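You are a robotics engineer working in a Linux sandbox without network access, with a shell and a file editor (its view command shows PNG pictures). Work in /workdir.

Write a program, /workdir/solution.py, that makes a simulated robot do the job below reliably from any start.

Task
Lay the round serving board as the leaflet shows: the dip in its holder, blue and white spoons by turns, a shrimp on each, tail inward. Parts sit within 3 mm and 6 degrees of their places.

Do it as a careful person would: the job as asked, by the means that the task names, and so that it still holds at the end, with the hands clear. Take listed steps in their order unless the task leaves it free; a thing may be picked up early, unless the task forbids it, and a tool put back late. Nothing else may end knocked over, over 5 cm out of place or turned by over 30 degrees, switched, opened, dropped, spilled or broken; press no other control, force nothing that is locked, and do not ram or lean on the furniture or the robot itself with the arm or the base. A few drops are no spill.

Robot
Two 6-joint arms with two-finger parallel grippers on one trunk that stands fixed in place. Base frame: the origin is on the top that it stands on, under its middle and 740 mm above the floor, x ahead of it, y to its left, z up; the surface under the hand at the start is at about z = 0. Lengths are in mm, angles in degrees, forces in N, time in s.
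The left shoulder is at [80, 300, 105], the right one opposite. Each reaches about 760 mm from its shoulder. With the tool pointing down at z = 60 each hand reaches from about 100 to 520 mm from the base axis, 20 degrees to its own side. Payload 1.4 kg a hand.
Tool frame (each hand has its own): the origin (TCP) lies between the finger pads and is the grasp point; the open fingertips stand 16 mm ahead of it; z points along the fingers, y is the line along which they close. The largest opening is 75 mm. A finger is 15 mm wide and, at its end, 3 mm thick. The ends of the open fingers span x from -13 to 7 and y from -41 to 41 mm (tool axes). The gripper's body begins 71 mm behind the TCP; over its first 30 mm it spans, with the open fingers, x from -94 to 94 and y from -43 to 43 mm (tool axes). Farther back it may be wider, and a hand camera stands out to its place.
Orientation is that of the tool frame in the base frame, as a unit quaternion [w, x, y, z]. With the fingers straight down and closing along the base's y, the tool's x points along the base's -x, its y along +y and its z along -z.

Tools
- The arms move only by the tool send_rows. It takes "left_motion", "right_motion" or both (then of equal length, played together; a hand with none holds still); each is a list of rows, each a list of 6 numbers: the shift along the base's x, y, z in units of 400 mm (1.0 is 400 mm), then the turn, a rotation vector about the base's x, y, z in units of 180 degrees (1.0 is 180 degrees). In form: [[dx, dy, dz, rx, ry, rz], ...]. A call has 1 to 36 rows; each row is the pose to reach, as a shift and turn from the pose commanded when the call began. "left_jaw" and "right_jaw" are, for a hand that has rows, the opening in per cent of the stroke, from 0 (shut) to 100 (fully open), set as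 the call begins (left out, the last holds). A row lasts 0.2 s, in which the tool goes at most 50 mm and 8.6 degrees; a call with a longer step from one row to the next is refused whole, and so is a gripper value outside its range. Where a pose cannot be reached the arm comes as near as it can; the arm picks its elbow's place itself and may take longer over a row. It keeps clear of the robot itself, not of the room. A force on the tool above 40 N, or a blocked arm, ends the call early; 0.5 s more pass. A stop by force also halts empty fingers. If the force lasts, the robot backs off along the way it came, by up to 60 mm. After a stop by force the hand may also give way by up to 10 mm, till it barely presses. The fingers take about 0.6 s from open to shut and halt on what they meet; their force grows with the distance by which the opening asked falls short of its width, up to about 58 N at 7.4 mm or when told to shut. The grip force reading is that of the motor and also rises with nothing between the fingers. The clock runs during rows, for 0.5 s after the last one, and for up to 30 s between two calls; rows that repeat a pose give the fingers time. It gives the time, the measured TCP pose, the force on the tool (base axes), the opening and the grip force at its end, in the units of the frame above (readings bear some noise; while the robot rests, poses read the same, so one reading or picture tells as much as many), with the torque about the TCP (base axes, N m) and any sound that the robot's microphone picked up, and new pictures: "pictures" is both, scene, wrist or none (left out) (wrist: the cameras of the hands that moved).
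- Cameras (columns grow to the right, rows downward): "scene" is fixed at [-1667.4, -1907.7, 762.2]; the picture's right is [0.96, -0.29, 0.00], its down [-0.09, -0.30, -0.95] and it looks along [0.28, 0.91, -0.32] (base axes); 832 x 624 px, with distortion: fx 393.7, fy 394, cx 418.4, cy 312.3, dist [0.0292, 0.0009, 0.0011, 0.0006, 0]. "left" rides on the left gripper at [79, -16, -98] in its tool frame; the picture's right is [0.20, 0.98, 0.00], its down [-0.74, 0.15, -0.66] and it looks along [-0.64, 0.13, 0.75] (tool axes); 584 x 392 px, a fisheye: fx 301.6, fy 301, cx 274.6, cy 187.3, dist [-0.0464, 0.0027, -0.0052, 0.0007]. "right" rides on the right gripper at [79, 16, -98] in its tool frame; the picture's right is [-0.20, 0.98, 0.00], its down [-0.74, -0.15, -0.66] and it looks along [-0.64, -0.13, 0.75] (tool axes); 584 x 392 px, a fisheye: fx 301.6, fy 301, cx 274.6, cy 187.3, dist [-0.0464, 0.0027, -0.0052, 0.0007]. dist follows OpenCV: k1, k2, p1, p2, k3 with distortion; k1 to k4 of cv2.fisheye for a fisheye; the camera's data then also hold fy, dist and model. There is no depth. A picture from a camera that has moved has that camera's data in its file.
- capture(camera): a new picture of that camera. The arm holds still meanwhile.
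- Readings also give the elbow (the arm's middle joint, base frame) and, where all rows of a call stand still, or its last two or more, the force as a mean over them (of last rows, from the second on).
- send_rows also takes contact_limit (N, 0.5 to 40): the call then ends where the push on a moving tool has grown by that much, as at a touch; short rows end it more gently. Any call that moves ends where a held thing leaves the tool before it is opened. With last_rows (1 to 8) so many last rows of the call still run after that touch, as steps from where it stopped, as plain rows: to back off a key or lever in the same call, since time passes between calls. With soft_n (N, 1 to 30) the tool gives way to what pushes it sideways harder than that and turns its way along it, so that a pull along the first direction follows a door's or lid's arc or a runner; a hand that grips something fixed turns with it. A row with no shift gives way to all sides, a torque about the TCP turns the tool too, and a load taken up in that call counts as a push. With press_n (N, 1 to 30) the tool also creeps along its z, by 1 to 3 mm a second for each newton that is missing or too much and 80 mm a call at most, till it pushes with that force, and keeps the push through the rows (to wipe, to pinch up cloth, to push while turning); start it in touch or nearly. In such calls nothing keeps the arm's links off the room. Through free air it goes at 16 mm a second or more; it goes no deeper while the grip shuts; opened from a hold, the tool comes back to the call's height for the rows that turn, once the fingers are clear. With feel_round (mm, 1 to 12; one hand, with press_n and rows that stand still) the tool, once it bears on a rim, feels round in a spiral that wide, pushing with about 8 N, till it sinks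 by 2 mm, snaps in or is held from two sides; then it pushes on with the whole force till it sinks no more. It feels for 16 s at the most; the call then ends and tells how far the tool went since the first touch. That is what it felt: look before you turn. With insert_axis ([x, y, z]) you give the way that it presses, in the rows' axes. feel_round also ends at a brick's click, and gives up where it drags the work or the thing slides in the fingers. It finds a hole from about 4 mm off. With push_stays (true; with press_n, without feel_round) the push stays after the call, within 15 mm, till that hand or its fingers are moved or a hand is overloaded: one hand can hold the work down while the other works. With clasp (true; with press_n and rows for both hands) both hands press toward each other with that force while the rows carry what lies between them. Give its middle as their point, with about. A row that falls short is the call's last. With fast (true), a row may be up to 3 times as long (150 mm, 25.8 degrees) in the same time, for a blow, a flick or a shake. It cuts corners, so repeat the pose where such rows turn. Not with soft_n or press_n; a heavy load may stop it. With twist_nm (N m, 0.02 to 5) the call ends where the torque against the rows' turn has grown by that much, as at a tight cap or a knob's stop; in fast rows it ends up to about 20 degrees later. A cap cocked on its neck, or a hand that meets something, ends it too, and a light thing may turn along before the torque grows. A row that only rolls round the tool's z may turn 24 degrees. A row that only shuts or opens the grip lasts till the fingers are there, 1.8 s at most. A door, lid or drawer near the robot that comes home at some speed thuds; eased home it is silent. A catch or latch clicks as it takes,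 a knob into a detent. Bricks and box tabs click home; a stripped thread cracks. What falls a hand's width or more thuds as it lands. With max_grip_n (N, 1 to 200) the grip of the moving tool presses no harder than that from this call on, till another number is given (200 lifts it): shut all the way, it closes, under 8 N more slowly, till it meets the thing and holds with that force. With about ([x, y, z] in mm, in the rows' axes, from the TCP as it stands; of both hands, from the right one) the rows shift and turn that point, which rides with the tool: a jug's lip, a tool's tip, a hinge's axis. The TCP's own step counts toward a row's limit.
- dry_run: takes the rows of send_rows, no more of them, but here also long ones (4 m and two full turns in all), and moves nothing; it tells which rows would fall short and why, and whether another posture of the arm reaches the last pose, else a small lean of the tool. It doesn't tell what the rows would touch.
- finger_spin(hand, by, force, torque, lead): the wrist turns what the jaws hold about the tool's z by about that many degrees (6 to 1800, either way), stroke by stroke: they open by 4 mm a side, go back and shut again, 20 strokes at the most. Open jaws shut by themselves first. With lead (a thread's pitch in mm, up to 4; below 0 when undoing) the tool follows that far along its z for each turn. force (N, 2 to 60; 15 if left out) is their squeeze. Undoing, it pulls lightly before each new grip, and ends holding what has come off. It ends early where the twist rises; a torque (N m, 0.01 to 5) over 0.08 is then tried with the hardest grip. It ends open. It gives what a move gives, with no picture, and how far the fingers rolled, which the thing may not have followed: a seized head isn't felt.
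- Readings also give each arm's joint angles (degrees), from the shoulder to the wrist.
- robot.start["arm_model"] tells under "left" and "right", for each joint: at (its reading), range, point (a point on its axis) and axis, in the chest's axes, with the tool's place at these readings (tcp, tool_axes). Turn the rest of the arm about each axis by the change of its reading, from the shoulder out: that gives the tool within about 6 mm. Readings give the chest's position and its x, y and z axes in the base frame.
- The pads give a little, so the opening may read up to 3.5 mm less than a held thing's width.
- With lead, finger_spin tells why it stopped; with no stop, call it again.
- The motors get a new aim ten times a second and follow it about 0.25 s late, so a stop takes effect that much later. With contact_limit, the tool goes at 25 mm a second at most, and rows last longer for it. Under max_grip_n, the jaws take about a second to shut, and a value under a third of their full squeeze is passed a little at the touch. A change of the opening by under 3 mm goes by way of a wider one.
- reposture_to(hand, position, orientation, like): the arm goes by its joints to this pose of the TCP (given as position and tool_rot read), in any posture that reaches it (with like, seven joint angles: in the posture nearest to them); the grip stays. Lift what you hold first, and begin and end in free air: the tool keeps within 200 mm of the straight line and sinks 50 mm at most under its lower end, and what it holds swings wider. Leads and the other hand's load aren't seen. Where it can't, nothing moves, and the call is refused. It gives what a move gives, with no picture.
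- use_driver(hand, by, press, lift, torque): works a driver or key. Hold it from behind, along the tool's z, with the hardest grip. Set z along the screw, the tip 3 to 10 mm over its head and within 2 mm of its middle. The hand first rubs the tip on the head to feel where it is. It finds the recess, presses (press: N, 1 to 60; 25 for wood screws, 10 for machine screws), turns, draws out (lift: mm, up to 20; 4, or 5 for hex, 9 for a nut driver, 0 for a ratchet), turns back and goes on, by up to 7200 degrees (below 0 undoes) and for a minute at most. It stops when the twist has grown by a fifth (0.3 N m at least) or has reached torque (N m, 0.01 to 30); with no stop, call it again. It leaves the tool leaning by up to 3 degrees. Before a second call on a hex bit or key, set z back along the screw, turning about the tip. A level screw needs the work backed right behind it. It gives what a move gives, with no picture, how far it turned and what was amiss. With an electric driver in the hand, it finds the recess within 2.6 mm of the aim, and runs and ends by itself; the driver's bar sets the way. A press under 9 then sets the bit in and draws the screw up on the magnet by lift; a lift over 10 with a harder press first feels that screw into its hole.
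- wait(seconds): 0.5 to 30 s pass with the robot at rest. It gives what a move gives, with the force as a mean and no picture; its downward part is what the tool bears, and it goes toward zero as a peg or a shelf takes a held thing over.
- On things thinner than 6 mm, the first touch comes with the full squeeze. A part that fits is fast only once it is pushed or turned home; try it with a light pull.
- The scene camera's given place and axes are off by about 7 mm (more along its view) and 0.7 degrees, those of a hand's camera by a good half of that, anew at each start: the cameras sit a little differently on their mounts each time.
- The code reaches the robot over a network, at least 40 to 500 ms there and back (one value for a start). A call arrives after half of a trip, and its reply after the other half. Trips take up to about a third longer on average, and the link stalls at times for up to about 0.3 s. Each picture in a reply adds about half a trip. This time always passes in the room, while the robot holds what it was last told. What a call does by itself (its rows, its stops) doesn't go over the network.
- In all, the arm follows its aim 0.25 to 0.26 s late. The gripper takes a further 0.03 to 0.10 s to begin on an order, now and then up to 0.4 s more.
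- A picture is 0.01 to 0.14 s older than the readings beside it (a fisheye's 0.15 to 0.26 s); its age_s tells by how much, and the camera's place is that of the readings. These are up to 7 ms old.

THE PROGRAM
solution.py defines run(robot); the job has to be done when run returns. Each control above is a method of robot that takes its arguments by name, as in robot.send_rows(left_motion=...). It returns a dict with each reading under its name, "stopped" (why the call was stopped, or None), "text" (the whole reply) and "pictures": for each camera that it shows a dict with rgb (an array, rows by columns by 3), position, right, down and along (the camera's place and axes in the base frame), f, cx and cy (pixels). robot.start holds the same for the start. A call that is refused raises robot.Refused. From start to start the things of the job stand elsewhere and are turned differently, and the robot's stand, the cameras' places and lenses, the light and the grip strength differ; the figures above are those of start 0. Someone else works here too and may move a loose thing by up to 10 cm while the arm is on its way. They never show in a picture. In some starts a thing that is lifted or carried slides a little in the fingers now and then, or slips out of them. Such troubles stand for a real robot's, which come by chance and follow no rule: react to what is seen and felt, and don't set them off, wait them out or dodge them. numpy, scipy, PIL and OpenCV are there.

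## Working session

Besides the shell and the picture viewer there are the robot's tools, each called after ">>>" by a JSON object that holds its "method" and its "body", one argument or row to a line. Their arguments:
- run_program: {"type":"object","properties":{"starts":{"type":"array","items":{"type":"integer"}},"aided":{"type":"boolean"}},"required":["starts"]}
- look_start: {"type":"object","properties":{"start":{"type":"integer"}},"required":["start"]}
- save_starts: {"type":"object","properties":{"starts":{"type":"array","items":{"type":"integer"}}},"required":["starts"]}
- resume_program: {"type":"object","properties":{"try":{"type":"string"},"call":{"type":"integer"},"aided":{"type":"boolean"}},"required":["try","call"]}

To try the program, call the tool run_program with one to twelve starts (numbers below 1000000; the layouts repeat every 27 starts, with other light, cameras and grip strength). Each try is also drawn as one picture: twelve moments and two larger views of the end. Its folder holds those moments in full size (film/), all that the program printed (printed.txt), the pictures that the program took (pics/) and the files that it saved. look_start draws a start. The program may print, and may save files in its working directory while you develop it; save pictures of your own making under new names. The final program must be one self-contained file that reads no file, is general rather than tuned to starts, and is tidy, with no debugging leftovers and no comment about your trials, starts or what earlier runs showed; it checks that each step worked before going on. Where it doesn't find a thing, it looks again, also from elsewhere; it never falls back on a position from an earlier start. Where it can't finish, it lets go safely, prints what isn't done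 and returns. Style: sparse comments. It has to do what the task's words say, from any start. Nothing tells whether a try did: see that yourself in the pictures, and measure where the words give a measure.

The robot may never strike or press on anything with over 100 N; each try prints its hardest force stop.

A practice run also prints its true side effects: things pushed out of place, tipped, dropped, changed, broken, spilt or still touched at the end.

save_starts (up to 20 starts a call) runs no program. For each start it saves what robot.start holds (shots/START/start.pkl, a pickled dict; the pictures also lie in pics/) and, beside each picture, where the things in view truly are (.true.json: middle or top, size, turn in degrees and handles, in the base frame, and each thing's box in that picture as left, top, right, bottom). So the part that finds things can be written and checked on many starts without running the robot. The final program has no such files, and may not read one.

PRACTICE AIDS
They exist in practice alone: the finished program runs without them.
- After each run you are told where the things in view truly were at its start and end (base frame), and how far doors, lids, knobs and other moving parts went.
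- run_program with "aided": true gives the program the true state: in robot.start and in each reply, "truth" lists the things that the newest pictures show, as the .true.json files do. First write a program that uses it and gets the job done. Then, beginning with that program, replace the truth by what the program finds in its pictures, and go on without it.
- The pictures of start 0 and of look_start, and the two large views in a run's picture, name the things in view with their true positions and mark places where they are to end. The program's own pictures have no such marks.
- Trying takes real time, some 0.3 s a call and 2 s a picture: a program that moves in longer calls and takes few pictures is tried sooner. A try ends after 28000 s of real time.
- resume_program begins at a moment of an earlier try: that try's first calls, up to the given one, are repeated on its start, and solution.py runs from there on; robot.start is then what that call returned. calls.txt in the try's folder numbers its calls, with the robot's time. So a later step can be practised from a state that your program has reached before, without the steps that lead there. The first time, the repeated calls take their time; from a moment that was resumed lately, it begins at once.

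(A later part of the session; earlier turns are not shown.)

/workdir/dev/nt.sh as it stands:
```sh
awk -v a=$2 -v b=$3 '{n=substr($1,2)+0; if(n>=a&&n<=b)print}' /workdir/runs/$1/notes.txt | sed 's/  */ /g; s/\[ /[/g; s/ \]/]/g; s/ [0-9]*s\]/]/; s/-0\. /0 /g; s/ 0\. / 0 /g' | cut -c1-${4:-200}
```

```bash
cd /workdir && wc -l src/* && cat src/80_job.py
```

```text
  105 src/10_geometry.py
   88 src/20_kinematics.py
  160 src/30_arm.py
  106 src/40_shapes.py
  440 src/50_vision.py
  207 src/60_plan.py
  230 src/70_scene.py
  619 src/80_job.py
 1955 total
# The job

NEAR_BOARD = np.array([2, 2, 1.2, .15, .15, .7])
IN_FINGERS = np.array([1, .3, 1, .3, 1, 1])
SPOON_RIM = SEAT_FLOOR + 19.5
FOOT_ROOM, LONGEST_DRAW, HOLLOW_PLAY = 61.0, 40.0, 18.0
# Offsets, along and across the fingers, that are tried where a part stands on a rim.
FEELERS = [(0, 0), (-1.6, 0), (1.6, 0), (0, 1.5), (0, -1.5), (-3.2, 0), (3.2, 0)]


def seat_pose(kind, seat):
    """A part's place, in the frame of the board."""
    if kind in ROUND:
        return shift(z=SEAT_FLOOR + 11 * (kind == "dip"))
    return turn(2, 60 * seat) @ shift(SEAT_RING, 0, SEAT_FLOOR + 23.5 * (kind == "shrimp"))


def tip_height(tool, opening):
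    return apply(tool, finger_shape(opening)[0][1] * [[(1, 1, 1)], [(1, -1, 1)]])[..., 2].min()


def miss_of(kind, pose, target):
    if kind in ROUND:
        target = target @ turn(2, yaw_of(pose) - yaw_of(target))
    return between(pose, target)


class Job(Scene):
    def __init__(self, robot):
        super().__init__(robot)
        self.mishaps = (Trouble, robot.Refused, ValueError)
        self.arm, self.posture, self.first_blue = self.arms[0], None, 0
        self.load = self.held = self.source = self.seat = None
        self.tries, self.draws, self.patience, self.in_doubt = 0, 0, 25, False
        self.missed, self.blanks, self.redone, self.in_the_way, self.drawn = [], [], [], [], np.zeros(3)

    # Planning

    def goal(self, kind, seat):
        return self.board.pose @ seat_pose(kind, seat)

    def vacant(self, kind):
        seats = range(1 if kind in ROUND else 6)
        if "spoon" in kind:
            seats = seats[(self.first_blue + (kind == "white spoon")) % 2::2]
        return [seat for seat in seats if all(part.seat != seat for part in self.of(kind))]

    def loose(self, kind):
        return [part for part in self.of(kind) if part.seat is None]

    def beneath(self, pose):
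        return [part for part in self.parts if apart(part.pose, pose) < 15]

    @staticmethod
    def bearer(parts, pose):
        return next((part for part in parts if apart(part.pose, pose) < 15 and part.pose[2, 3] < pose[2, 3] - 5), None)

    def efforts(self, kind, pose, opening, askew=False):
        """The cost of holding a part at this pose, for each arm and grip."""
        space = self.space(*self.beneath(pose))
        grips, awkward = grasps(kind, askew)
        return np.array([stances(space, arm, kind, pose, grips, opening)[1] for arm in self.arms]) + awkward / 2

    def takes(self, part, askew=False):
        """The cost of taking the part, for each arm and grip. The hand leans with a rolled shrimp."""
        unlike = lean_of(grasps(part.kind, askew)[0]) - np.clip(roll_of(inv(upright(part)) @ part.pose), -28, 28)
        return self.efforts(part.kind, upright(part), gape(part.kind, askew), askew) + (unlike / 16)**2

    def transfers(self, kind, parts, seats):
        """The cost of a transfer in one go, for each part, seat, arm and grip."""
        take = np.array([self.takes(part) for part in parts])
        return take[:, None] + [self.efforts(kind, self.goal(kind, seat), WIDTH[kind] + 8) for seat in seats]

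    def choose_colours(self):
        """Picks the seats for the blue spoons."""
        costs = [np.minimum(self.transfers(kind, self.of(kind), range(6)).min((2, 3)), 30)
                 if self.of(kind) else np.zeros((1, 6)) for kind in ("blue spoon", "white spoon")]
        self.first_blue = min((0, 1), key=lambda first: sum(
            cost[linear_sum_assignment(cost)].sum() for cost in (costs[0][:, first::2], costs[1][:, 1 - first::2])))

    def plan(self, kind):
        """The next part to move and its seat. Parts on the board or close by it come first."""
        parts, seats = self.loose(kind), self.vacant(kind)
        costs = self.transfers(kind, parts, seats).min((2, 3))
        ways = np.array([[apart(part.pose, self.goal(kind, seat)) for seat in seats] for part in parts])
        costs = np.minimum(costs, 30) + np.sqrt(ways) / 5
        i, j = min(zip(*linear_sum_assignment(costs)), key=lambda pair: (
            min(self.off_board(parts[pair[0]]), 0 if kind == "shrimp" else 70), costs[pair]))
        note('plan', kind, parts[i].pose[:3, 3], 'seat', seats[j], costs[i, j])
        return parts[i], seats[j]

    def off_board(self, part):
        return norm((apply(part.pose, part.points) - self.board.middle)[:, :2], axis=1).min() - BOARD_RADIUS

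    def choose_grip(self, part, seat):
        """The arm, grip and opening to take the part with: to its seat, or else to a free spot."""
        kind, costs = part.kind, self.transfers(part.kind, [part], [seat])[0, 0]
        if costs.min() < np.inf and self.ready_for(kind):
            a, g = np.unravel_index(costs.argmin(), costs.shape)
            return self.arms[a], grasps(kind)[0][g], gape(kind)
        for askew in (False, True):
            options = []
            for arm, cost in zip(self.arms, self.takes(part, askew)):
                at = np.argsort(cost)[:min(8, np.isfinite(cost).sum())]
                if len(at):
                    relays = self.relays(part, seat, arm, grasps(kind, askew)[0][at], cost[at], gape(kind))
                    options += [(*relay, arm) for relay in relays]
            if options:
                _, _, grip, arm = min(options, key=lambda option: option[0])
                return arm, grip, gape(kind, askew)
        return None

    def relays(self, part, seat, arm, grips, costs, opening):
        """Free spots where the arm can put the part down, to be taken anew: cost, pose, grip."""
        kind, space = part.kind, self.space(part)
        x, y, heading = np.random.default_rng(0).uniform((30, -480, 0), (540, 480, 360), (6000, 3)).T
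        poses = shift(x, y + arm.foot[1, 3], REST_HEIGHT.get(kind, 0)) @ turn(2, heading)
        points = apply(poses, skin(kind)[::12])
        i, j = np.moveaxis(np.round((points - TABLE[0, 0]) / CELL).astype(int), -1, 0)[:2]
        free = cv2.erode(self.bare, np.ones((7, 7)))[i, j].min(1) > .5
        free &= abs(poses[:, 1, 3] - self.board.middle[1]) < WORKPLACE - 110
        free[free] = space.tree.query(points[free], distance_upper_bound=20)[0].min(1) > 18
        onward = self.efforts(kind, self.goal(kind, seat), WIDTH[kind] + 8) + grasps(kind)[1] / 2
        # A shrimp that has rolled far is turned back one flat side at a time.
        rest, options = turn(0, -36 * np.trunc(lean_of(grips[0]) / 38) * (kind == "shrimp")), []
        rest = shift(z=max(3.5 - tip_height(poses[0] @ rest @ grips[0], opening), 0)) @ rest
        for pose in poses[free][:1200]:
            first = stances(space, arm, kind, pose @ rest, grips, opening)[1] + costs
            if first.min() < np.inf:
                cost = min((stances(space, taker, kind, pose, grasps(kind)[0][put < np.inf], gape(kind))[1]
                            + put[put < np.inf]).min(initial=np.inf) for taker, put in zip(self.arms, onward))
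                if cost < np.inf:
                    cost += apart(pose, part.pose) / 300 + max(280 - apart(pose, self.board.pose), 0) / 20
                    options.append((first.min() + cost, pose @ rest, grips[first.argmin()]))
            if len(options) == 20:
                break
        return options

    def elbow_room(self, pose):
        """How far the spoons on a board at this pose keep from the arms' feet and foot plates."""
        spoons = apply(pose @ seat_pose("blue spoon", np.arange(6)), skin("blue spoon")).reshape(-1, 1, 3)
        x, y, _ = abs(spoons - [arm.foot[:3, 3] for arm in self.arms]).T
        return min(np.hypot(x, y).min(), np.hypot(x, np.maximum(y - 72, 0)).min() + 9)

    def cramped(self):
        movable = self.draws < 4 and norm(self.drawn) < LONGEST_DRAW - 7 and not self.board.riders
        return movable and self.elbow_room(self.board.pose) < FOOT_ROOM

    def make_room(self):
        """Draws the empty board a little away from an arm's foot, by its middle hollow."""
        board, space = self.board, self.space(self.board)
        arm = self.arm = self.nearest(board.middle)

        def cost(move):
            pose = shift(*move) @ board.pose
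            spare = space.tree.query(apply(pose, board.points))[0].min()
            lack = 3 * max(FOOT_ROOM + 6 - self.elbow_room(pose), 0) + max(12 - spare, 0)
            return norm(self.drawn + move) > LONGEST_DRAW, norm(move) + lack

        move = min(lathe([(length, 0) for length in range(7, 41, 3)]), key=cost)
        headings = bearing(move[1], move[0]) + np.array([-105, -90, -75, 75, 90, 105])
        tools = shift(*board.pose[:2, 3], SEAT_FLOOR + 1 + FINGERTIP) @ turn(2, headings) @ DOWN
        tool = tools[effort(space, arm, tools, 4, 6).argmin()]
        note('make room', self.elbow_room(board.pose), move, arm.solve(tool), effort(space, arm, tools, 4, 6), board)
        self.travel(arm, arm.solve(raised(arm, tool)), opening=4)
        home, self.in_doubt = board.pose, True
        if agreement(track([self.look(arm)], board, home, NEAR_BOARD), board) > .4:
            tool, way = shift(*(board.pose - home)[:3, 3]) @ tool, unit(move)
            arm.glide(tool)
            for _ in range(32):
                gone = (arm.tool() - tool)[:3, 3] @ way
                left = norm(move) + HOLLOW_PLAY - gone
                note(' left', left, (arm.tool() - tool)[:3, 3], arm.aim - arm.q)
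                if left < 2 or abs(arm.aim - arm.q).max() > 22:
                    break
                # The joints yield, so their aims run on by what they lack. A slight lift eases the pull.
                stride, rise = min(left, 9 if gone < HOLLOW_PLAY - 1 else 5), 1.6 * (gone > HOLLOW_PLAY - 4)
                aim = arm.aim + .8 * (arm.solve(shift(*way[:2] * (gone + stride), rise) @ tool) - arm.q)
                drive({arm: paced(np.linspace(arm.aim, np.clip(aim, JOINT_MIN, JOINT_MAX), 5), .04)})
            move = way * max(gone - HOLLOW_PLAY, 0)
            drive({arm: paced(np.linspace(arm.aim, arm.solve(shift(*move) @ tool), 5), .35)})
            lift(arm)
            board.move(shift(*move) @ home)
        self.follow_board(self.look_at(arm, board.middle, 260, 4))
        self.drawn += (board.pose - home)[:3, 3]
        note(' room', self.elbow_room(board.pose), (board.pose - home)[:3, 3], self.drawn, yaw_of(board.pose), board)
        self.in_doubt = False

    # Taking

    def forget(self, part):
        self.parts.remove(part)
        self.missed.append((part.kind, part.middle * (1, 1, 0) + (0, 0, 15)))
        self.unseat(part)

    def unseat(self, part):
        part.seat, part.hidden_below = None, -np.inf
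        if part in self.board.riders:
            self.board.riders.remove(part)

    def look_past(self, part):
        """A view of the part, in which what stands over it is hidden."""
        view = self.look(self.arm)
        for other in self.parts:
            if other.middle[2] > part.middle[2] + 5 and apart(other.pose, part.pose) < 150:
                view.hide(other)
        return view

    def locate(self, part, home, views):
        """Corrects the pose of a lying part by a new picture."""
        views.append(self.look_past(part))
        before = part.pose
        play = spread(part, 5, 1.5, .2, 4)
        if part.kind == "shrimp":
            track(views[:2], part, home, play + 20 * np.eye(6)[3], (10, 5, 3, 2))
            if abs(roll_of(part.pose) - roll_of(home)) > 5:
                home = part.pose
        score = agreement(track(views, part, home, play, (10, 5, 3, 2)), part)
        if score < .55 and len(views) > 1:
            del views[:-1]
            score = agreement(track(views, part, home, play, (14, 8, 4, 2)), part)
        note(' locate', len(views), score, between(before, part.pose), part)
        # A part that was found again where it seemed to be missing is merely hard to see from here.
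        again = sum(apart(home, spot) < 8 for spot in self.blanks)
        if score < max(.4 - .1 * again, .2):
            part.pose = home
            self.blanks.append(home)
            self.forget(part)
            raise (Trouble if again else Astray)(f"the {part.kind} is not where it was")

    def prod(self, part):
        """Pushes a part that the fingers can't get round toward open ground."""
        space, others, home = self.space(), self.space(part), part.pose
        points, options = apply(home, skin(part.kind)[::3]), []
        middle = np.r_[home[:2, 3], max(points[:, 2].min(), 0) + 6]
        for arm, way, back, push in itertools.product(self.arms, ring(1, 1, 0, 24), (26, 34, 42, 50), (6, 18)):
            heading = shift(*middle - back * way) @ turn(2, bearing(way[1], way[0]))
            tools = (heading @ turn(1, [[0], [-30]]) @ turn(2, np.arange(0, 360, 90)) @ DOWN @ shift(z=-FINGERTIP)).reshape(-1, 4, 4)
            ends = shift(*(back + push) * way) @ tools
            cost = effort(space, arm, tools, 2, 6) + effort(others, arm, ends, 2, 6) + np.add.outer((0, .7), (.5, 0, .5, 0)).ravel()
            passed = points + np.outer((10, push + 7, push + 22), way)[:, None]
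            room = np.minimum(others.tree.query([*passed, passed[-1] + (0, 0, 25)])[0].min(1), 20)
            options.append((cost.min() + back / 30 - push / 12 - room.sum() / 4, arm, tools[cost.argmin()], ends[cost.argmin()]))
        cost, arm, tool, end = min(options, key=lambda option: option[0])
        note(' prod', cost, arm.side, tool[:3, 3], end[:3, 3], yaw_of(tool), yaw_of(home))
        if cost == np.inf:
            self.forget(part)
            raise Trouble(f"no hand can take the {part.kind}")
        self.arm, self.posture = arm, arm.solve(tool)
        self.travel(arm, arm.solve(raised(arm, tool)), opening=40)
        self.locate(part, home, [])
        self.forget(part)
        self.in_doubt = bool(self.board.riders)
        arm.set_jaws(2)
        arm.glide(*shift(*(part.pose - home)[:3, 3]) @ [tool, end])
        lift(arm)

    def tackle(self, part, seat):
        self.seat, choice = seat, self.choose_grip(part, seat)
        if choice is None:
            self.prod(part)
        else:
            self.fetch(part, *choice)

    def fetch(self, part, arm, grip, opening):
        kind, self.arm = part.kind, arm
        if kind == "shrimp" and self.bearer(self.parts, part.pose):
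            # The fingers stay within and above the spoon's rim.
            grip, opening = shift(z=1) @ grip, opening - 7
        tool = stances(self.space(*self.beneath(part.pose)), arm, kind, upright(part), grip[None], opening)[0][0]
        home = tool @ inv(grip) if kind in ROUND else part.pose
        views, self.posture = [], arm.solve(tool)
        note(' fetch', arm.side, Rotation.from_matrix((grip @ DOWN)[:3, :3]).as_euler('ZXY', degrees=True), arm.solve(tool))
        self.travel(arm, arm.solve(raised(arm, tool)), opening=opening)
        self.locate(part, home, views)
< truncated lines 285-328 >
... norm(step) / 2 + 10 * step.any() + (np.minimum(spare, 0)**2).sum()

        step = np.zeros(3)
        if cost(step) > 14:
            step = min([step, *lathe([(length, 0) for length in range(8, 41, 8)], count=12)], key=cost)
        if step.any():
            note(' draw out', step, cost(np.zeros(3)), cost(step))
            arm.glide(raised(arm, tool, 9), shift(*step) @ raised(arm, tool, 9))
            self.source = shift(*step) @ tool

    def check_grip(self):
        if self.arm.opening < WIDTH[self.load.kind] / 2:
            part, self.load = self.load, None
            part.pose = self.arm.tool() @ self.held
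            self.forget(part)
            self.in_doubt = bool(self.board.riders)
            raise Astray(f"the {part.kind} is not in the fingers")

    def gauge(self):
        """Measures the part in the fingers. Returns the view of all else."""
        part, view = self.load, self.look(self.arm)
        self.check_grip()
        part.pose = expected = view.tool @ self.held
        steady = agreement(view.sights([part], 2), part)

        def fit(sag, swing):
            part.pose = shift(z=-sag) @ view.tool @ shift(z=8) @ turn(1, swing) @ shift(z=-8) @ self.held
            sights = adjust([view], {part: spread(part, 1.5, 2.5, 5, 1.5) * IN_FINGERS}, (10, 5, 3, 2), slack=RIGID)
            return sum(s.quality * s.share for s in sights), agreement(sights, part), inv(view.tool) @ part.pose

        _, score, held = fit(0, 0)
        enough = max(steady + .15, .5)
        if max(score, steady) < .5:
            fits = [fit(sag, swing) for sag in (0, 5) for swing in range(-60, 61, 10)]
            (_, score, held), enough = max(fits, key=lambda fit: fit[0]), max(steady + .2, .65)
        note(' gauge', self.arm.opening, steady, score, 'TAKEN' * bool(score > enough), between(expected, view.tool @ held))
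        if score > enough:
            self.held = held
        part.pose = view.tool @ self.held
        view.hide(part)
        return view

    # Setting down

    def carry(self, tool):
        """Takes the load to above this pose of the tool."""
        arm, self.posture = self.arm, self.arm.solve(tool)
        self.travel(arm, arm.solve(raised(arm, tool)), [self.load], apply(self.held, skin(self.load.kind)[::10]))

    def put_back(self):
        """Sets the load down where it was taken or, if there is no way there, below where it is."""
        arm, part = self.arm, self.load
        note(' put back')
        with contextlib.suppress(*self.mishaps):
            self.carry(self.source)
        below, points = self.space(part).tree, apply(arm.tool() @ self.held, skin(part.kind))
        drops = np.arange(0, max(points[:, 2].min(), 1))
        drop = next((drop for drop in drops if below.query(points - (0, 0, drop))[0].min() < 2), drops[-1])
        with contextlib.suppress(*self.mishaps):
            arm.glide(shift(z=-drop) @ arm.tool())
        part.pose = arm.tool() @ self.held
        self.forget(part)
        self.release()

    def deliver(self):
        """Takes the load to its seat or, where this grip won't do for that, to a free spot."""
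        arm, part, seat = self.arm, self.load, self.seat
        kind, grip = part.kind, inv(self.held)[None]
        target = self.goal(kind, seat)
        tool, cost = stances(self.space(part, *self.beneath(target)), arm, kind, target, grip, arm.opening + 4)
        self.tries += 1
        if self.in_doubt or self.tries > 5:
            return self.put_back()
        rolled = kind == "shrimp" and abs(lean_of(grip[0])) > 19
        if cost[0] == np.inf or rolled or arm.opening > WIDTH[kind] + 2 or self.tries > 3 or not self.ready_for(kind):
            relays = self.relays(part, seat, arm, grip, 0, arm.opening + 4)
            if not relays:
                return self.put_back()
            seat, target = None, min(relays, key=lambda relay: relay[0])[1]
            tool, _ = stances(self.space(part), arm, kind, target, grip, arm.opening + 4)
        note(' deliver', seat, target[:3, 3], arm.solve(tool[0]))
        self.carry(tool[0])
        # The arm's own errors at this posture are put on a copy of the board.
        board, views = copy.deepcopy(self.board), []
        place = inv(board.pose) @ target
        support = self.bearer(board.riders, target)
        board.riders = [thing for thing in board.riders if thing is support or apart(thing.pose, target) > 15]

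        def miss(share=1.0):
            views.append(self.gauge())
            if seat is not None:
                sights = track(views, board, self.board.pose, NEAR_BOARD)
                note('  board', agreement(sights, board), agreement(sights, *board.riders), [(round(float(s.share), 2), round(float(s.quality), 2)) for s in sights if s.thing is support], between(self.board.pose, board.pose), (part, board))
                gone = [s for s in sights if s.thing is support and s.share > .25 and s.quality < .45]
                if len(views) == 1 and (gone or agreement(sights, board, *board.riders) < .25):
                    self.in_doubt = True
                    raise Trouble("the board is not as it was")
            aim = board.pose @ place
            if support is not None:
                aim = shift(*share * (support.pose - aim)[:2, 3]) @ aim
            if kind == "shrimp" and seat is not None:
                # The fingers open above the spoon's rim, lest they jam in its bowl.
                aim = shift(z=max(.8, SPOON_RIM + 4 - tip_height(place @ inv(self.held), arm.opening + 4))) @ aim
            return miss_of(kind, part.pose, aim)

        try:
            self.lower(miss, 0 if seat is None else DEPTH[kind], 6 if seat is None else 1)
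        finally:
            part.hidden_below = -np.inf
        part.pose = level(part.pose, target[2, 3]) @ turn(0, roll_of(target))
        self.release()
        if seat is not None:
            part.hidden_below = place[2, 3] + DEPTH[kind] if DEPTH[kind] else -np.inf
            view = self.look(arm)
            seen = copy.deepcopy(view.free)
            view.hide(part)
            track(views[:1] + [view], board, self.board.pose, NEAR_BOARD)
            view.free, view.slack = seen, np.zeros(6)
            view.update()
            part.pose = board.pose @ level(inv(board.pose) @ part.pose, place[2, 3])
            score = agreement(adjust([view], {part: spread(part, 1, .3, .3, 3)}, (6, 3, 2), slack=RIGID), part)
            note(' set', score, miss_of(kind, board.pose @ place, part.pose), (part, board))
            part.pose, part.seat = self.board.pose @ inv(board.pose) @ part.pose, seat
            self.board.riders.append(part)
            self.in_doubt = score < .55

    def lower(self, miss, depth, ease):
        """Lines the load up above its hollow and lowers it in short steps, measuring after each."""
        arm, part = self.arm, self.load
        for number, (along, across) in enumerate(FEELERS):
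            offset = np.r_[arm.tool()[:2, :2] @ (along, across), 0, 0, 0, 0]
            step = miss()
            floor = part.pose[2, 3] + step[2]
            part.hidden_below = floor + depth if depth else -np.inf
            arm.glide(nudge(part.pose, step + offset + np.eye(6)[2] * (depth + 5)) @ inv(self.held))
            asked = last = np.inf
            for attempt in range(18):
                step = miss(np.interp(last, (6, 16), (.4, 1))) + offset
                aside, height = norm(step[:2]), -step[2]
                note('  miss', step)
                if aside > 10 or norm(step[3:]) > 8:
                    raise Astray(f"the {part.kind} has slid in the fingers")
                stalled = asked < -1 and last - height < -asked / 4
                error = max(aside / .7, abs(step[5]) / 1.2) / (ease + (attempt / 10)**2)
                sunk = height < 3.2 + min(number / 2, 1.3) * (norm(step[3:5]) < 3)
                if (height < 1.2 or stalled and sunk) and error < (2 if depth else 1):
                    return
                if stalled and not sunk and depth:
                    break
                if error > 1.3 and height > depth - 1 and depth:
                    step[2] += depth + 2
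                step[2] = max(step[2], -7)
                asked, last = step[2], height
                arm.correct(self.held, step)
            else:
                if sunk:
                    return
                break
        raise Trouble(f"the {part.kind} does not go into its place")

    def release(self):
        arm, self.load = self.arm, None
        width = arm.opening
        arm.set_jaws(width + 7)
        if arm.opening < width + 4.5:
            note(' jam', arm.opening)
            arm.set_jaws((arm.opening + width) / 2)
            arm.glide(raised(arm, arm.tool(), 5))
        arm.set_jaws(width + 16)
        lift(arm)

    # Checking

    def fault(self, part):
        """How badly a seated part lies; over 1, it is laid anew."""
        goal, centre = self.goal(part.kind, part.seat), inv(part.pose) @ np.r_[part.middle, 1]
        miss = miss_of(part.kind, goal @ shift(centre[0]), part.pose @ shift(centre[0]))
        if part.kind in ROUND:
            return norm(miss[:2]) / 4
        return max(norm(miss[:2]) / (2.25 if part.kind == "shrimp" else 2.6), abs(miss[5]) / 4.2)

    def inspect(self):
        """Looks at the board from several sides. Parts that sit badly count as loose again."""
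        board, home = self.board, self.board.pose
        arm = min(self.arms, key=lambda arm: apart(arm.foot, home) - 120 * (arm is self.arm))
        views = self.look_at(arm, board.middle, 230, 4)
        score = try_out(views, board, lying(board), (8, 4, 2))
        note('inspect board', score, between(home, board.pose))
        if score < .5:
            return self.follow_board(views)
        if abs(between(home, board.pose)[5]) < 1.2:
            # Covered hollows tell little of how the board is turned.
            board.move(shift(*board.pose[:2, 3]) @ turn(2, yaw_of(home)))
        for part in board.riders:
            if sum(view.clearness(part.middle, 40) for view in views) < .6:
                views += self.look_at(self.nearest(part.middle), part.middle, 210, 2)
        still = np.r_[NEAR_BOARD[:5], .15]
        seated = adjust(views, {board: still} | {part: spread(part, 3, .3, .5, 5) for part in board.riders}, (8, 5, 3, 2))
        twin = copy.deepcopy(board)
        free = adjust(views, {twin: still} | {part: spread(part, 3, 3, 6, 5) for part in twin.riders}, (8, 5, 3, 2))
        grades = [(part, agreement(seated, part), agreement(free, other), inv(twin.pose) @ other.pose)
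                  for part, other in zip(board.riders, twin.riders)]
        board.move(level(board.pose, 0))
        self.in_doubt = False
        for part, score, free_score, free_pose in sorted(grades, key=lambda grade: grade[0].pose[2, 3]):
            height = seat_pose(part.kind, part.seat)[2, 3]
            part.pose = level(part.pose, height)
            fault = self.fault(part)
            askew = tilt_of(free_pose) > 5 or free_pose[2, 3] > height + 2.5
            if askew and free_score > score + (-.02 if part.kind == "shrimp" else .08):
                part.pose, fault = board.pose @ free_pose, max(1.4, tilt_of(free_pose) / 6)
            note('inspect', part.kind, part.seat, score, free_score, 'free', free_pose[2, 3] - height, tilt_of(free_pose), 'fault', fault, -miss_of(part.kind, inv(self.goal(part.kind, part.seat)) @ part.pose, np.eye(4))[[0, 1, 5]], (part, board))
            bearer = self.bearer(self.parts, part.pose)
            if max(score, free_score) < (.6 if part.kind == "shrimp" else .45):
                self.forget(part)
            elif bearer and bearer.seat is None:
                # It rides along when its bearer is laid anew, and is judged after that.
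                part.pose = self.goal(part.kind, part.seat)
            elif fault > 1 + .15 * self.redone.count((part.kind, part.seat)):
                self.redone.append((part.kind, part.seat))
                self.unseat(part)

    def back_off(self):
        for arm in self.arms:
            if arm.tool()[2, 3] < 100:
                with contextlib.suppress(*self.mishaps):
                    if self.load is None and arm.opening < 15:
                        arm.set_jaws(30)
                    lift(arm)

    def due(self):
        return next((kind for kind in PARTS if self.vacant(kind)), None)

    def ready_for(self, kind):
        return kind == self.due() and not self.cramped()

    def step(self):
        kind, self.posture = self.due(), None
        if self.load is not None:
            self.check_grip()
            self.deliver()
            self.in_doubt |= self.due() != kind
        elif self.in_doubt:
            self.inspect()
        elif self.missed:
            self.search(*self.missed.pop(), [])
        elif self.in_the_way:
            part = self.in_the_way.pop()
            if part in self.parts:
                self.tackle(part, min(self.vacant(part.kind), key=lambda seat: apart(self.goal(part.kind, seat), part.pose)))
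        elif self.cramped():
            self.draws += 1
            self.make_room()
        elif self.loose(kind):
            if kind == "blue spoon" and not any("spoon" in part.kind for part in self.board.riders):
                self.choose_colours()
            self.tackle(*self.plan(kind))
        else:
            self.search(kind, self.board.middle, [])
            if not self.loose(kind):
                self.patience -= 6
                raise Astray(f"a {kind} is not to be seen")

    def work(self):
        self.survey()
        # What the spoons' handles would overhang, or the board be drawn against, is moved aside first.
        self.in_the_way = [part for part in self.parts
                           if self.off_board(part) < 45 and (part.kind == "shrimp" or self.cramped())]
        while self.patience > 0 and (self.in_doubt or self.due()):
            self.patience -= .1
            try:
                self.step()
            except self.mishaps as trouble:
                note('TROUBLE', repr(trouble))
                self.patience -= 1
                if self.posture is not None and not isinstance(trouble, Astray):
                    self.arm.snags.append(self.posture)
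                self.back_off()

    def finish(self):
        if self.load is not None:
            with contextlib.suppress(*self.mishaps):
                self.put_back()
        self.back_off()
        with contextlib.suppress(*self.mishaps):
            self.travel(self.arm, parked(self.arm), opening=STROKE)
        for kind in PARTS:
            if self.vacant(kind):
                print(f"Not done: {len(self.vacant(kind))} x {kind} not in place.")
        if self.in_doubt:
            print("Not done: the last check of the board.")


def run(robot):
    job = Job(robot)
    try:
        job.work()
    except job.mishaps as trouble:
        print(f"Stopped: {trouble}.")
    finally:
        job.finish()
```

```bash
cd /workdir && sed -n 283,330p src/80_job.py; cat src/60_plan.py
```

```text
            lowest = np.inf
            for attempt in itertools.count():
                self.locate(part, home, views)
                miss = between(arm.tool() @ inv(grip), raised(arm, upright(part) @ grip, rise) @ inv(grip))
                note('  miss', rise, miss)
                errors = np.abs([norm(miss[:2]), miss[:3] @ tool[:3, 1], miss[2], norm(miss[3:])]) / tolerance
                if (errors < 1 + attempt / 7 * np.array([1, 2, attempt / 2, 1])).all():
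                    break
                lowest = min(lowest, -miss[2])
                if attempt == 7 or attempt == 3 and lowest > 3 * tolerance[2] + 1:
                    arm.snags += [self.posture] * (2 if attempt == 3 else 0)
                    self.forget(part)
                    raise Trouble(f"the fingers do not get to the {kind}")
                arm.correct(inv(grip), miss)
        arm.set_jaws(0, max_grip_n=4.5 if kind == "shrimp" else 20)
        self.unseat(part)
        self.load, self.held, self.source, self.tries = part, inv(arm.tool()) @ part.pose, arm.tool(), 0
        view = self.look_past(part)
        play = np.r_[.7, spread(part, 3, .3, .7, 4)[1:]]
        sights = adjust([view], {part: play}, (10, 5, 3, 2), slack=RIGID)
        self.held = inv(view.tool) @ part.pose
        note(' closed', arm.opening, agreement(sights, part), between(np.eye(4), grip @ self.held), part)
        self.check_grip()
        self.draw_out()
        lift(arm, DEPTH[kind])
        self.gauge()

    def draw_out(self):
        """Draws the load aside if something overhangs it."""
        arm, part, tool = self.arm, self.load, self.arm.tool()
        space, load = self.space(*self.beneath(part.pose)), apply(self.held, skin(part.kind)[::3])

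        def cost(step):
            way = np.vstack([np.linspace((0, 0, 0), step, 4) + (0, 0, 9), step + np.outer(range(14, 58, 6), (0, 0, 1))])
            poses = np.array([shift(*spot[:2]) @ raised(arm, tool, spot[2]) for spot in way])
            spare = np.minimum(space.tree.query(apply(poses, load))[0].min(1) - 7, space.room(arm, arm.solve(poses), arm.opening) - 2)
            return norm(step) / 2 + 10 * step.any() + (np.minimum(spare, 0)**2).sum()

        step = np.zeros(3)
        if cost(step) > 14:
            step = min([step, *lathe([(length, 0) for length in range(8, 41, 8)], count=12)], key=cost)
        if step.any():
            note(' draw out', step, cost(np.zeros(3)), cost(step))
            arm.glide(raised(arm, tool, 9), shift(*step) @ raised(arm, tool, 9))
            self.source = shift(*step) @ tool

    def check_grip(self):
        if self.arm.opening < WIDTH[self.load.kind] / 2:
# Room to move in

POLE = np.vstack([beads((0, 0, 0, 53), (0, 0, 36, 55), 4), beads((0, 0, 55, 48), (0, 0, 90, 36), 3),
                  beads((0, 0, 105, 20), (-150, 0, 555, 20), 30)])
FOOT = np.vstack([beads((0, 0, -105, 43), (0, 0, -60, 42), 5), beads((0, 0, -40, 38), (0, 0, 0, 38), 3)])
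# The robot itself keeps a hand out of this zone round each foot.
GUARDED = np.vstack([beads((0, -72, -73, 46), (0, 72, -73, 46), 5), beads((0, 0, -60, 71), (0, 0, -3, 51), 3)])


def gap(balls, others):
    (centres, radii), (other_centres, other_radii) = balls, others
    squares = ((centres**2).sum(-1)[..., None] + (other_centres**2).sum(-1)[..., None, :]
               - 2 * centres @ np.swapaxes(other_centres, -1, -2))
    return (np.sqrt(abs(squares)) - radii[:, None] - other_radii).min((-1, -2))


def joined(groups):
    return np.concatenate([g[0] for g in groups], -2), np.concatenate([g[1] for g in groups])


class Space:
    """What an arm has to keep clear of: things, clutter, the table and the robot."""

    def __init__(self, things, clutter, postures):
        # A spoon in its seat turns at the least touch, so it is given a wider berth.
        berths = [apply(t.pose @ shift(0, side, 3), skin(t.kind))
                  for t in things if "spoon" in t.kind and t.seat is not None for side in (-4, 4)]
        berths += [apply(t.pose, ring(138.5, 138.5, BOARD_TOP - 1, 300)) for t in things if t.kind == "board"]
        self.tree = cKDTree(np.vstack([apply(t.pose, skin(t.kind)) for t in things] + berths + [clutter]))
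        self.postures = postures

    def room(self, arm, q, opening, load=None):
        """Clearance at these joint angles, negative also beyond the joints' range."""
        within = joint_room(q) > 1.5
        room = joint_room(q) / 2 - 40
        if not within.any():
            return room
        upper, fore, wrist, hand = arm.balls(q[within], opening)
        as_read = apply(links(q[within])[3] @ TIP, hand_balls(opening, arm.sign)[:, :3]), hand[1]
        zones = np.vstack([GUARDED + (a.foot - arm.foot)[:, 3] for a in self.postures])
        guard = np.minimum(gap(as_read, (zones[:, :3], zones[:, 3])), gap(hand, upper) - 9)
        if load is not None:
            hand = joined([hand, (apply(arm.tool(q[within]), load), np.full(len(load), 2.0))])
        moving = joined([fore, wrist, hand])
        fixed = [(POLE[:, :3], POLE[:, 3])] + [(apply(a.foot, FOOT[:, :3]), FOOT[:, 3]) for a in self.postures]
        for other, posture in self.postures.items():
            if other is not arm:
                fixed += [(c[::2], r[::2] + 12) for c, r in other.balls(posture, STROKE)]
        things = self.tree.query(moving[0], distance_upper_bound=80)[0]
        body = np.min([gap(moving, joined(fixed)), gap(hand, upper), guard], 0)
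        room[within] = np.minimum((np.minimum(things, moving[0][..., 2]) - moving[1]).min(-1), 1.5 * body - 4)
        return np.minimum(room, 38)

    def route(self, arm, goal, load=None):
        """A dense joint path to the goal. With a load, the tool turns only about the vertical."""
        ends = np.array([arm.aim, goal])
        a, b = (to_polar(inv(arm.foot) @ tool) for tool in arm.tool(ends))
        spare = self.room(arm, ends, arm.opening, load) - 1

        def through(knots):
            legs = map(np.linspace, [a, *knots], [*knots, b], (10, 18, 18, 10))
            return arm.solve(arm.foot @ from_polar(np.vstack(list(legs))))

        def lack(path, plenty=26):
            away = abs(np.nan_to_num(path)[:, None] - ends).max(2)
            wanted = np.minimum((spare + 1.5 * away).min(1), plenty)
            return np.maximum(wanted - self.room(arm, path, arm.opening, load), 0)

        def trials():
            for radius, rise in itertools.product((None, 300, 240, 380, 190), (None, 0, 30, 60)):
                knots = np.linspace(a, b, 3)
                knots[:, 1] = radius or knots[:, 1]
                knots[:, 2] = knots[:, 2] if rise is None else knots[:, 2].max() + rise
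                yield knots
            scale = np.array([20, 40, 30, 25, 10, 6]) * (np.arange(6) < (6 if load is None else 4))
            for _ in range(400):
                yield best + RANDOM.normal(0, scale, (3, 6)) * (RANDOM.random((3, 6)) < .35)

        if load is None and not lack(np.linspace(*ends, 40)).any():
            return np.linspace(*ends, 40)
        best, least = None, np.inf
        for knots in trials():
            amiss = norm(lack(through(knots)))
            if amiss < least:
                best, least = knots, amiss
            if least < 2:
                break
        if lack(through(best), 14).max() > 6:
            raise Trouble(f"the {arm.side} arm has no clear way")
        return through(best)


# Grasps

WIDTH = {"holder": 56.5, "dip": 48.0, "blue spoon": 44.0, "white spoon": 44.0, "shrimp": 26.5}
# Height of the gripped spot on the part, and how far the fingers reach past it.
BITE = {"holder": (24, 14), "dip": (38, 8), "blue spoon": (18, 9), "white spoon": (18, 9), "shrimp": (0, 3.5)}
# How deep a part sinks into what bears it.
DEPTH = {"holder": 6, "dip": 17, "blue spoon": 6, "white spoon": 6, "shrimp": 0}
FINGERTIP = 13.0
HOVER = 60.0


def parked(arm):
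    return np.array([90.0 * arm.sign, 8, -12, 83, 0, 0])


def gape(kind, askew=False):
    return min(WIDTH[kind] + (14 if kind == "shrimp" else 20) + 30 * askew, 70 if askew else STROKE)


@functools.cache
def grasps(kind, askew=False):
    """Tool poses in the part's frame, and what each costs. Those askew only serve to fetch it."""
    height, past = BITE[kind]
    flips, leans = ((0,) if kind in ROUND else (0, 180)), ((-14, 0, 14) if kind == "shrimp" else (0,))
    if askew:
        flips, leans, past = np.add.outer(flips, (-55, -42, -28, -14, 0, 14, 28, 42, 55)).ravel(), (-9, 0, 9), past - 2
    flip, lean, pitch = corners(flips, leans, np.arange(-40, 25 if kind == "shrimp" else 41, 8)).T
    poses = shift(z=height) @ turn(2, flip) @ turn(0, lean) @ turn(1, pitch) @ DOWN @ shift(2, 0, past - FINGERTIP)
    return poses, ((pitch - 6) / 24)**2 + (lean / 12)**2 + (wrap(flip, 180) / 20)**2


def upright(part):
    """The pose that a grip goes by: a shrimp is taken from above even where it has rolled over."""
    return part.pose @ turn(0, -roll_of(part.pose) * (part.kind == "shrimp"))


def lean_of(grip):
    """By how much the tool leans sideways on the part."""
    return bearing(grip[..., 1, 2], -grip[..., 2, 2])


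def raised(arm, tool, rise=HOVER):
    """Poses above the given ones: out from under a shoulder, drawn in where the arm is too short."""
    inward = (arm.foot[:3, 3] - tool[..., :3, 3]) * (1, 1, 0)
    dodge = np.clip(165 - norm(inward, axis=-1, keepdims=True), 0, 35) * (rise > 30)
    best = None
    for back in (40, 25, 12, -dodge):
        pose = shift(*np.moveaxis((back * unit(inward) + (0, 0, HOVER)) * rise / HOVER, -1, 0)) @ tool
        q = arm.solve(pose)
        within = (joint_room(q) > 3) & (q[..., 2] > -54)
        best = pose if best is None else np.where(within[..., None, None], pose, best)
    return best


def lift(arm, depth=0):
    tool = arm.tool()
    arm.glide(raised(arm, tool, max(depth, 6) + 8), raised(arm, tool))


def effort(space, arm, tools, opening, depth):
    """What it costs to stand at these tool poses and to come down on them; inf if it can't be done."""
    shape, tools = tools.shape[:-2], tools.reshape(-1, 4, 4)
    cost = np.full(len(tools), np.inf)
    q = arm.solve(tools)
    plumb = arm.solve(shift(z=max(depth, 6) + 8) @ tools)
    at = np.flatnonzero((joint_room(q) > 3) & (joint_room(plumb) > 1.5))
    room = space.room(arm, q[at], opening)
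    at, room = at[room > 1.5], room[room > 1.5]
    above = arm.solve(raised(arm, tools[at]))
    for part in (.2, .4, .6, 1):
        room = np.minimum(room, space.room(arm, q[at] + part * (above - q[at]), opening))
    stops = np.minimum(joint_room(q[at]), joint_room(above))
    cost[at] = np.where(room > 1.5, 4 / np.maximum(room, 1) + 4 / np.maximum(stops, 1), np.inf)
    snagged = sum(np.exp(-(norm(q[at] - snag, axis=1) / 20)**2) for snag in arm.snags)
    stretched = np.maximum(-38 - q[at, 2], 0) / 9
    cost[at] += np.where(snagged > 2.2, np.inf, 3 * snagged + stretched**2)
    return cost.reshape(shape)


def stances(space, arm, kind, pose, grips, opening):
    """For each grip on a part at this pose: the cheapest tool pose, and its cost."""
    spins = turn(2, np.arange(0, 360, 15) if kind in ROUND else [0])
    tools = pose @ spins[:, None] @ grips
    cost = effort(space, arm, tools, opening, DEPTH[kind])
    return tools[cost.argmin(0), np.arange(len(grips))], cost.min(0)


def vantages(space, arm, place, distance, count):
    """Postures, as unlike as may be, from which the camera looks down on the place."""
    yaw, pitch, roll, right, down, far = RANDOM.uniform(
        (-115, -35, -25, -.4, -.42, .9), (115, 25, 25, .4, -.15, 1.6), (8000, 6)).T
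    way = place - arm.foot[:3, 3]
    tools = turn(2, bearing(way[1], way[0]) + yaw) @ turn(1, pitch) @ turn(0, roll) @ DOWN
    cameras = tools @ arm.camera_mount()
    rays = np.einsum("nij,nj->ni", cameras[:, :3, :3], unit(np.c_[right, down, np.ones(len(far))]))
    tools[:, :3, 3] = place - rays * distance * far[:, None] - cameras[:, :3, 3]
    q = arm.solve(tools)
    at = np.flatnonzero((joint_room(q) > 5) & (tools[:, 2, 3] > 110) & (rays[:, 2] < -.5))[:700]
    at = at[space.room(arm, q[at], STROKE) > 35]
    if not len(at):
        return []
    q, sharpness = q[at], rays[at, 2]**2 / far[at]**2
    poses = np.array([arm.tool(q, arm.cal + .01 * step) for step in np.eye(18, len(arm.cal), -1) * CAL_SPREAD])
    slopes = ((poses[1:] - poses[0])[..., :3, :] * (200, 200, 200, 1)).reshape(17, len(q), 12) / .01
    gains = np.einsum("ink,jnk,n->nij", slopes, slopes, sharpness)
    chosen, fresh = [], np.ones(len(q), bool)
    while len(chosen) < count and fresh.any():
        chosen.append((np.linalg.slogdet(np.eye(17) + gains[chosen].sum(0) + gains)[1] * fresh).argmax())
        fresh &= norm(q - q[chosen[-1]], axis=1) > 28
    tour, left = [arm.aim], list(q[chosen])
    while left:
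        tour.append(left.pop(np.argmin([norm(posture - tour[-1]) for posture in left])))
    return tour[1:]
```

```bash
cd /workdir && sh dev/nt.sh 031_start113 255 380 200 | head -70
```

```text
[256] inspect board 0.97 [-0.2 -0.2 0 0. 0 -0.1]
[256] inspect blue spoon 1 0.88 0.88 free -1.4 2.83 fault 0.49 [1.2 1.2 -1.8] | err [-1.4 -0.2 0.] yaw -0.8 true tilt 0 z [17.0, 51.0]
[256] inspect blue spoon 3 0.93 0.93 free 0.72 2.29 fault 0.37 [-0.9 -0.2 -0.1] | err [0.9 -1.4 0.] yaw -0.1 true tilt 0 z [17.0, 51.0]
[256] inspect holder 0 0.86 0.84 free -0.94 1.79 fault 0.2 [-0.7 -0.3 0.] | err [0.6 0.3 0.] yaw 0.0 true tilt 0 z [17.0, 45.0]
[256] inspect blue spoon 5 0.97 0.95 free 0.26 1.23 fault 0.41 [-1.1 0.4 -0.6] | err [0.7 1.2 0.] yaw -0.6 true tilt 0 z [17.0, 51.0]
[256] inspect dip 0 0.99 0.99 free -0.49 0.87 fault 0.14 [-0.6 0 0.] | err [0.6 -0.4 -0.5] yaw 0.0 true tilt 0 z [28.0, 69.0]
[256] plan white spoon [268.7 614.7 0.] seat 0 5.59
[256] fetch left [0 0 -0.] [51. 29.8 -0.9 57.1 -0.1 56.6]
[258] locate 1 0.97 [-0.3 -0.1 -1.4 0 0.1 0.1] est-true [-14.3 3.7 -1.5] yaw 0.3 tilt 0.1/0 z [0.0, 34.0]
[260] locate 2 0.98 [0.7 -0.3 0.2 0 -0.1 -0.] est-true [-13.7 3.5 -1.3] yaw 0.3 tilt 0.1/0 z [0.0, 34.0]
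[260] miss 25 [0.2 0.8 0.5 0.3 0 -0.]
[262] locate 3 0.98 [0. -0.1 -0.1 0 -0.1 -0.] est-true [-13.7 3.4 -1.4] yaw 0.3 tilt 0.0/0 z [0.0, 34.0]
[262] miss 0 [0.1 0.6 0.4 0.2 0 -0.]
[264] closed 42.9 0.97 [0.2 0.2 0.3 0.2 -0.3 0.1] est-true [-13.7 3.5 -1.3] yaw 0.4 tilt 0.2/0 z [0.0, 34.0]
[266] gauge 42.9 0.97 0.97 [0.3 0.1 -0.4 0.2 -0.1 -0.1]
[266] deliver 0 [373.7 288.3 17.] [1.6 18.1 12.2 55.9 -0.6 -35.4]
[268] gauge 42.6 0.35 0.88 TAKEN [0.5 0 -2.4 0.7 -2.9 2.9]
[268] board 0.37 0.87 [] [0.1 -0.5 -0.3 0.2 0.1 -0.] | err [0.4 2.1 -1.1] yaw -0.3 true tilt 3 z [71.0, 111.0]
[270] gauge 42.6 0.85 0.86 [0.5 0.1 -1. -0.2 -0.6 0.4]
[270] board 0.28 0.83 [] [0.1 -0.3 -0.5 0.2 0.1 0.1] | err [-0.1 2.2 -1.3] yaw -0.8 true tilt 4 z [24.0, 68.0]
[270] miss [0.6 -0.7 -10.7 -0.1 0 -0.2]
[272] gauge 42.6 0.89 0.89 [0.6 0.1 -1.1 -0.2 -0.5 0.3]
[272] board 0.29 0.84 [] [0. -0.5 -0.9 0.2 0.1 0.] | err [-0.1 1.8 -1.7] yaw -0.9 true tilt 4 z [22.0, 65.0]
[272] miss [-0.3 -0.4 -8.4 0.1 0 -0.1]
[274] gauge 42.6 0.91 0.95 [-0.5 -0.6 -0.3 -1.9 2. 0.6]
[274] board 0.29 0.85 [] [0.1 -0.5 -0.7 0.2 0.1 0.1] | err [-0.5 1.7 -1.6] yaw -0.9 true tilt 5 z [13.0, 58.0]
[274] miss [0.4 -0.3 -0.8 0.1 -1. -0.1]
[278] set 0.97 [-1.1 -0.8 -0.2 -0.1 0.1 -0.1] | err [-0.4 1.5 -0.3] yaw -0.1 true tilt 0 z [17.0, 51.0]
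[278] plan white spoon [106.7 650.5 0.] seat 4 6.58
[278] fetch left [0 0 -0.] [77.7 26.4 4. 55.4 -0.1 45.1]
[280] locate 1 0.97 [0.3 0.5 -1.1 0 0 -0.] est-true [-10. 10.9 -1.1] yaw 0.4 tilt 0.1/0 z [0.0, 34.0]
[282] locate 2 0.98 [0.4 -0.3 -0.3 0 0 -0.] est-true [-9.8 10.5 -1.4] yaw 0.4 tilt 0.1/0 z [0.0, 34.0]
[282] miss 25 [-0.9 0.7 -0.6 0.1 0 0.]
[284] locate 3 0.98 [0.3 0.1 -0.1 0 -0.1 -0.1] est-true [-9.5 10.4 -1.5] yaw 0.3 tilt 0.1/0 z [0.0, 34.0]
[284] miss 0 [-0.5 1.5 0.5 0.1 -0.1 -0.]
[286] closed 42.9 0.96 [0.5 0.2 0.5 0 -0.2 1.] est-true [-9.9 10.5 -1.4] yaw 0.3 tilt 0.2/0 z [0.0, 34.0]
[288] TROUBLE Trouble('stopped in row 8 (left hand): the held thing left the tool; the commanded pose is now the measured one')
[289] TROUBLE Astray('the white spoon is not in the fingers')
[298] inspect board 0.96 [-0.2 -0.2 0 0 0 -0.]
[298] inspect white spoon 0 0.96 0.96 free -0.65 2.37 fault 0.4 [-1. -0.2 0.1] | err [0.1 1.4 0.] yaw 0.1 true tilt 0 z [17.0, 51.0]
[298] inspect blue spoon 3 0.95 0.94 free 0.38 1.32 fault 0.27 [-0.6 -0.3 0.] | err [0.6 -1.5 0.] yaw 0.0 true tilt 0 z [17.0, 51.0]
[298] inspect blue spoon 5 0.95 0.95 free -0.49 1.0 fault 0.43 [-1.1 0.6 -0.6] | err [0.7 1.2 0.] yaw -0.6 true tilt 0 z [17.0, 51.0]
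[298] inspect holder 0 0.8 0.73 free -1.03 1.71 fault 0.17 [-0.7 -0.2 -0.] | err [0.6 0.5 0.] yaw 0.0 true tilt 0 z [17.0, 45.0]
[298] inspect blue spoon 1 0.94 0.95 free 0.33 1.33 fault 0.44 [1. 1. -1.1] | err [-1.5 -0.5 0.] yaw -0.1 true tilt 0 z [17.0, 51.0]
[298] inspect dip 0 0.99 0.99 free -0.88 1.16 fault 0.15 [-0.6 -0.1 -0.] | err [0.6 -0.5 -0.5] yaw 0.0 true tilt 0 z [28.0, 69.0]
[302] plan white spoon [101.3 635. -0.] seat 4 7.55
[302] fetch left [0 0 -8.] [80.5 17.6 15.5 49.1 -7.3 62.9]
[304] locate 1 0.97 [0.2 0.7 -1.1 0 0 0.] est-true [-13.2 7.6 -1.1] yaw 0.2 tilt 0.1/0 z [0.0, 34.0]
[306] locate 2 0.98 [0.3 0.2 -0.1 0 0 -0.] est-true [-12.9 7.7 -1.2] yaw 0.2 tilt 0.0/0 z [0.0, 34.0]
[306] miss 25 [-0.8 0 0.1 0.1 -0.3 -0.1]
[308] locate 3 0.98 [0.1 -0.1 0.1 0 -0.1 -0.1] est-true [-12.8 7.5 -1.1] yaw 0.2 tilt 0.1/0 z [0.0, 34.0]
[308] miss 0 [-1.2 1.1 0.9 0.5 0 0.3]
[310] closed 42.9 0.96 [-0.7 0.4 1.4 0.5 -0.1 0.7] est-true [-12.5 8.2 -1.] yaw 0.7 tilt 0.2/0 z [0.0, 34.0]
[312] gauge 42.9 0.92 0.92 [0.2 0.2 -0.1 -0.2 0.2 -0.1]
[312] deliver 4 [307.1 131.9 17.] [-38. 9.4 22.5 49. -6.5 45.4]
[314] gauge 42.9 0.91 0.9 [0.3 -0.5 -1.1 -0.5 -0.3 0.]
[314] board 0.46 0.94 [] [0.5 -0.3 -0.2 0 -0.1 -0.1] | err [1.7 -0.6 -1.8] yaw 0.2 true tilt 1 z [77.0, 112.0]
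[316] gauge 42.9 0.9 0.92 [-0.1 0.7 0.7 0.3 -0.4 0.1]
[316] board 0.23 0.91 [] [0.4 -0.4 -0.3 -0.1 -0.1 0.] | err [2.3 -0.3 -1.4] yaw -0.2 true tilt 1 z [28.0, 64.0]
[316] miss [0.7 -1.4 -10.7 -0.3 -0.4 0.2]
[318] gauge 42.9 0.95 0.97 [-0.1 0.8 0.7 0.4 -0.4 0.1]
[318] board 0.23 0.93 [] [0.5 -0.6 -0.6 -0.1 -0.1 0.] | err [1.6 -0.8 -1.8] yaw 0.0 true tilt 1 z [25.0, 61.0]
[318] miss [0.5 -0.9 -7.5 -0.5 -0.7 -0.]
[320] gauge 42.9 0.95 0.96 [-0.1 0.7 0.6 0.3 -0.3 0.1]
[320] board 0.25 0.91 [] [0.7 -0.3 -0.2 -0.1 -0.2 0.1] | err [2.2 -0.7 -1.7] yaw -0.0 true tilt 1 z [25.0, 60.0]
[320] miss [-0.1 0 -7.4 -0.3 -0.6 0.]
[322] gauge 42.9 0.93 0.93 [-0.1 0.7 0.6 0.4 -0.4 0.1]
[322] board 0.19 0.91 [] [0.5 -0.6 -0.7 -0.2 -0.1 0.1] | err [1.9 -0.2 -1.9] yaw -0.0 true tilt 1 z [18.0, 55.0]
[322] miss [-0.6 0.4 -1.4 -0.7 -1.1 0.]
[324] gauge 42.9 0.92 0.93 [-0.1 0.9 0.8 0.5 -0.4 0.1]
```

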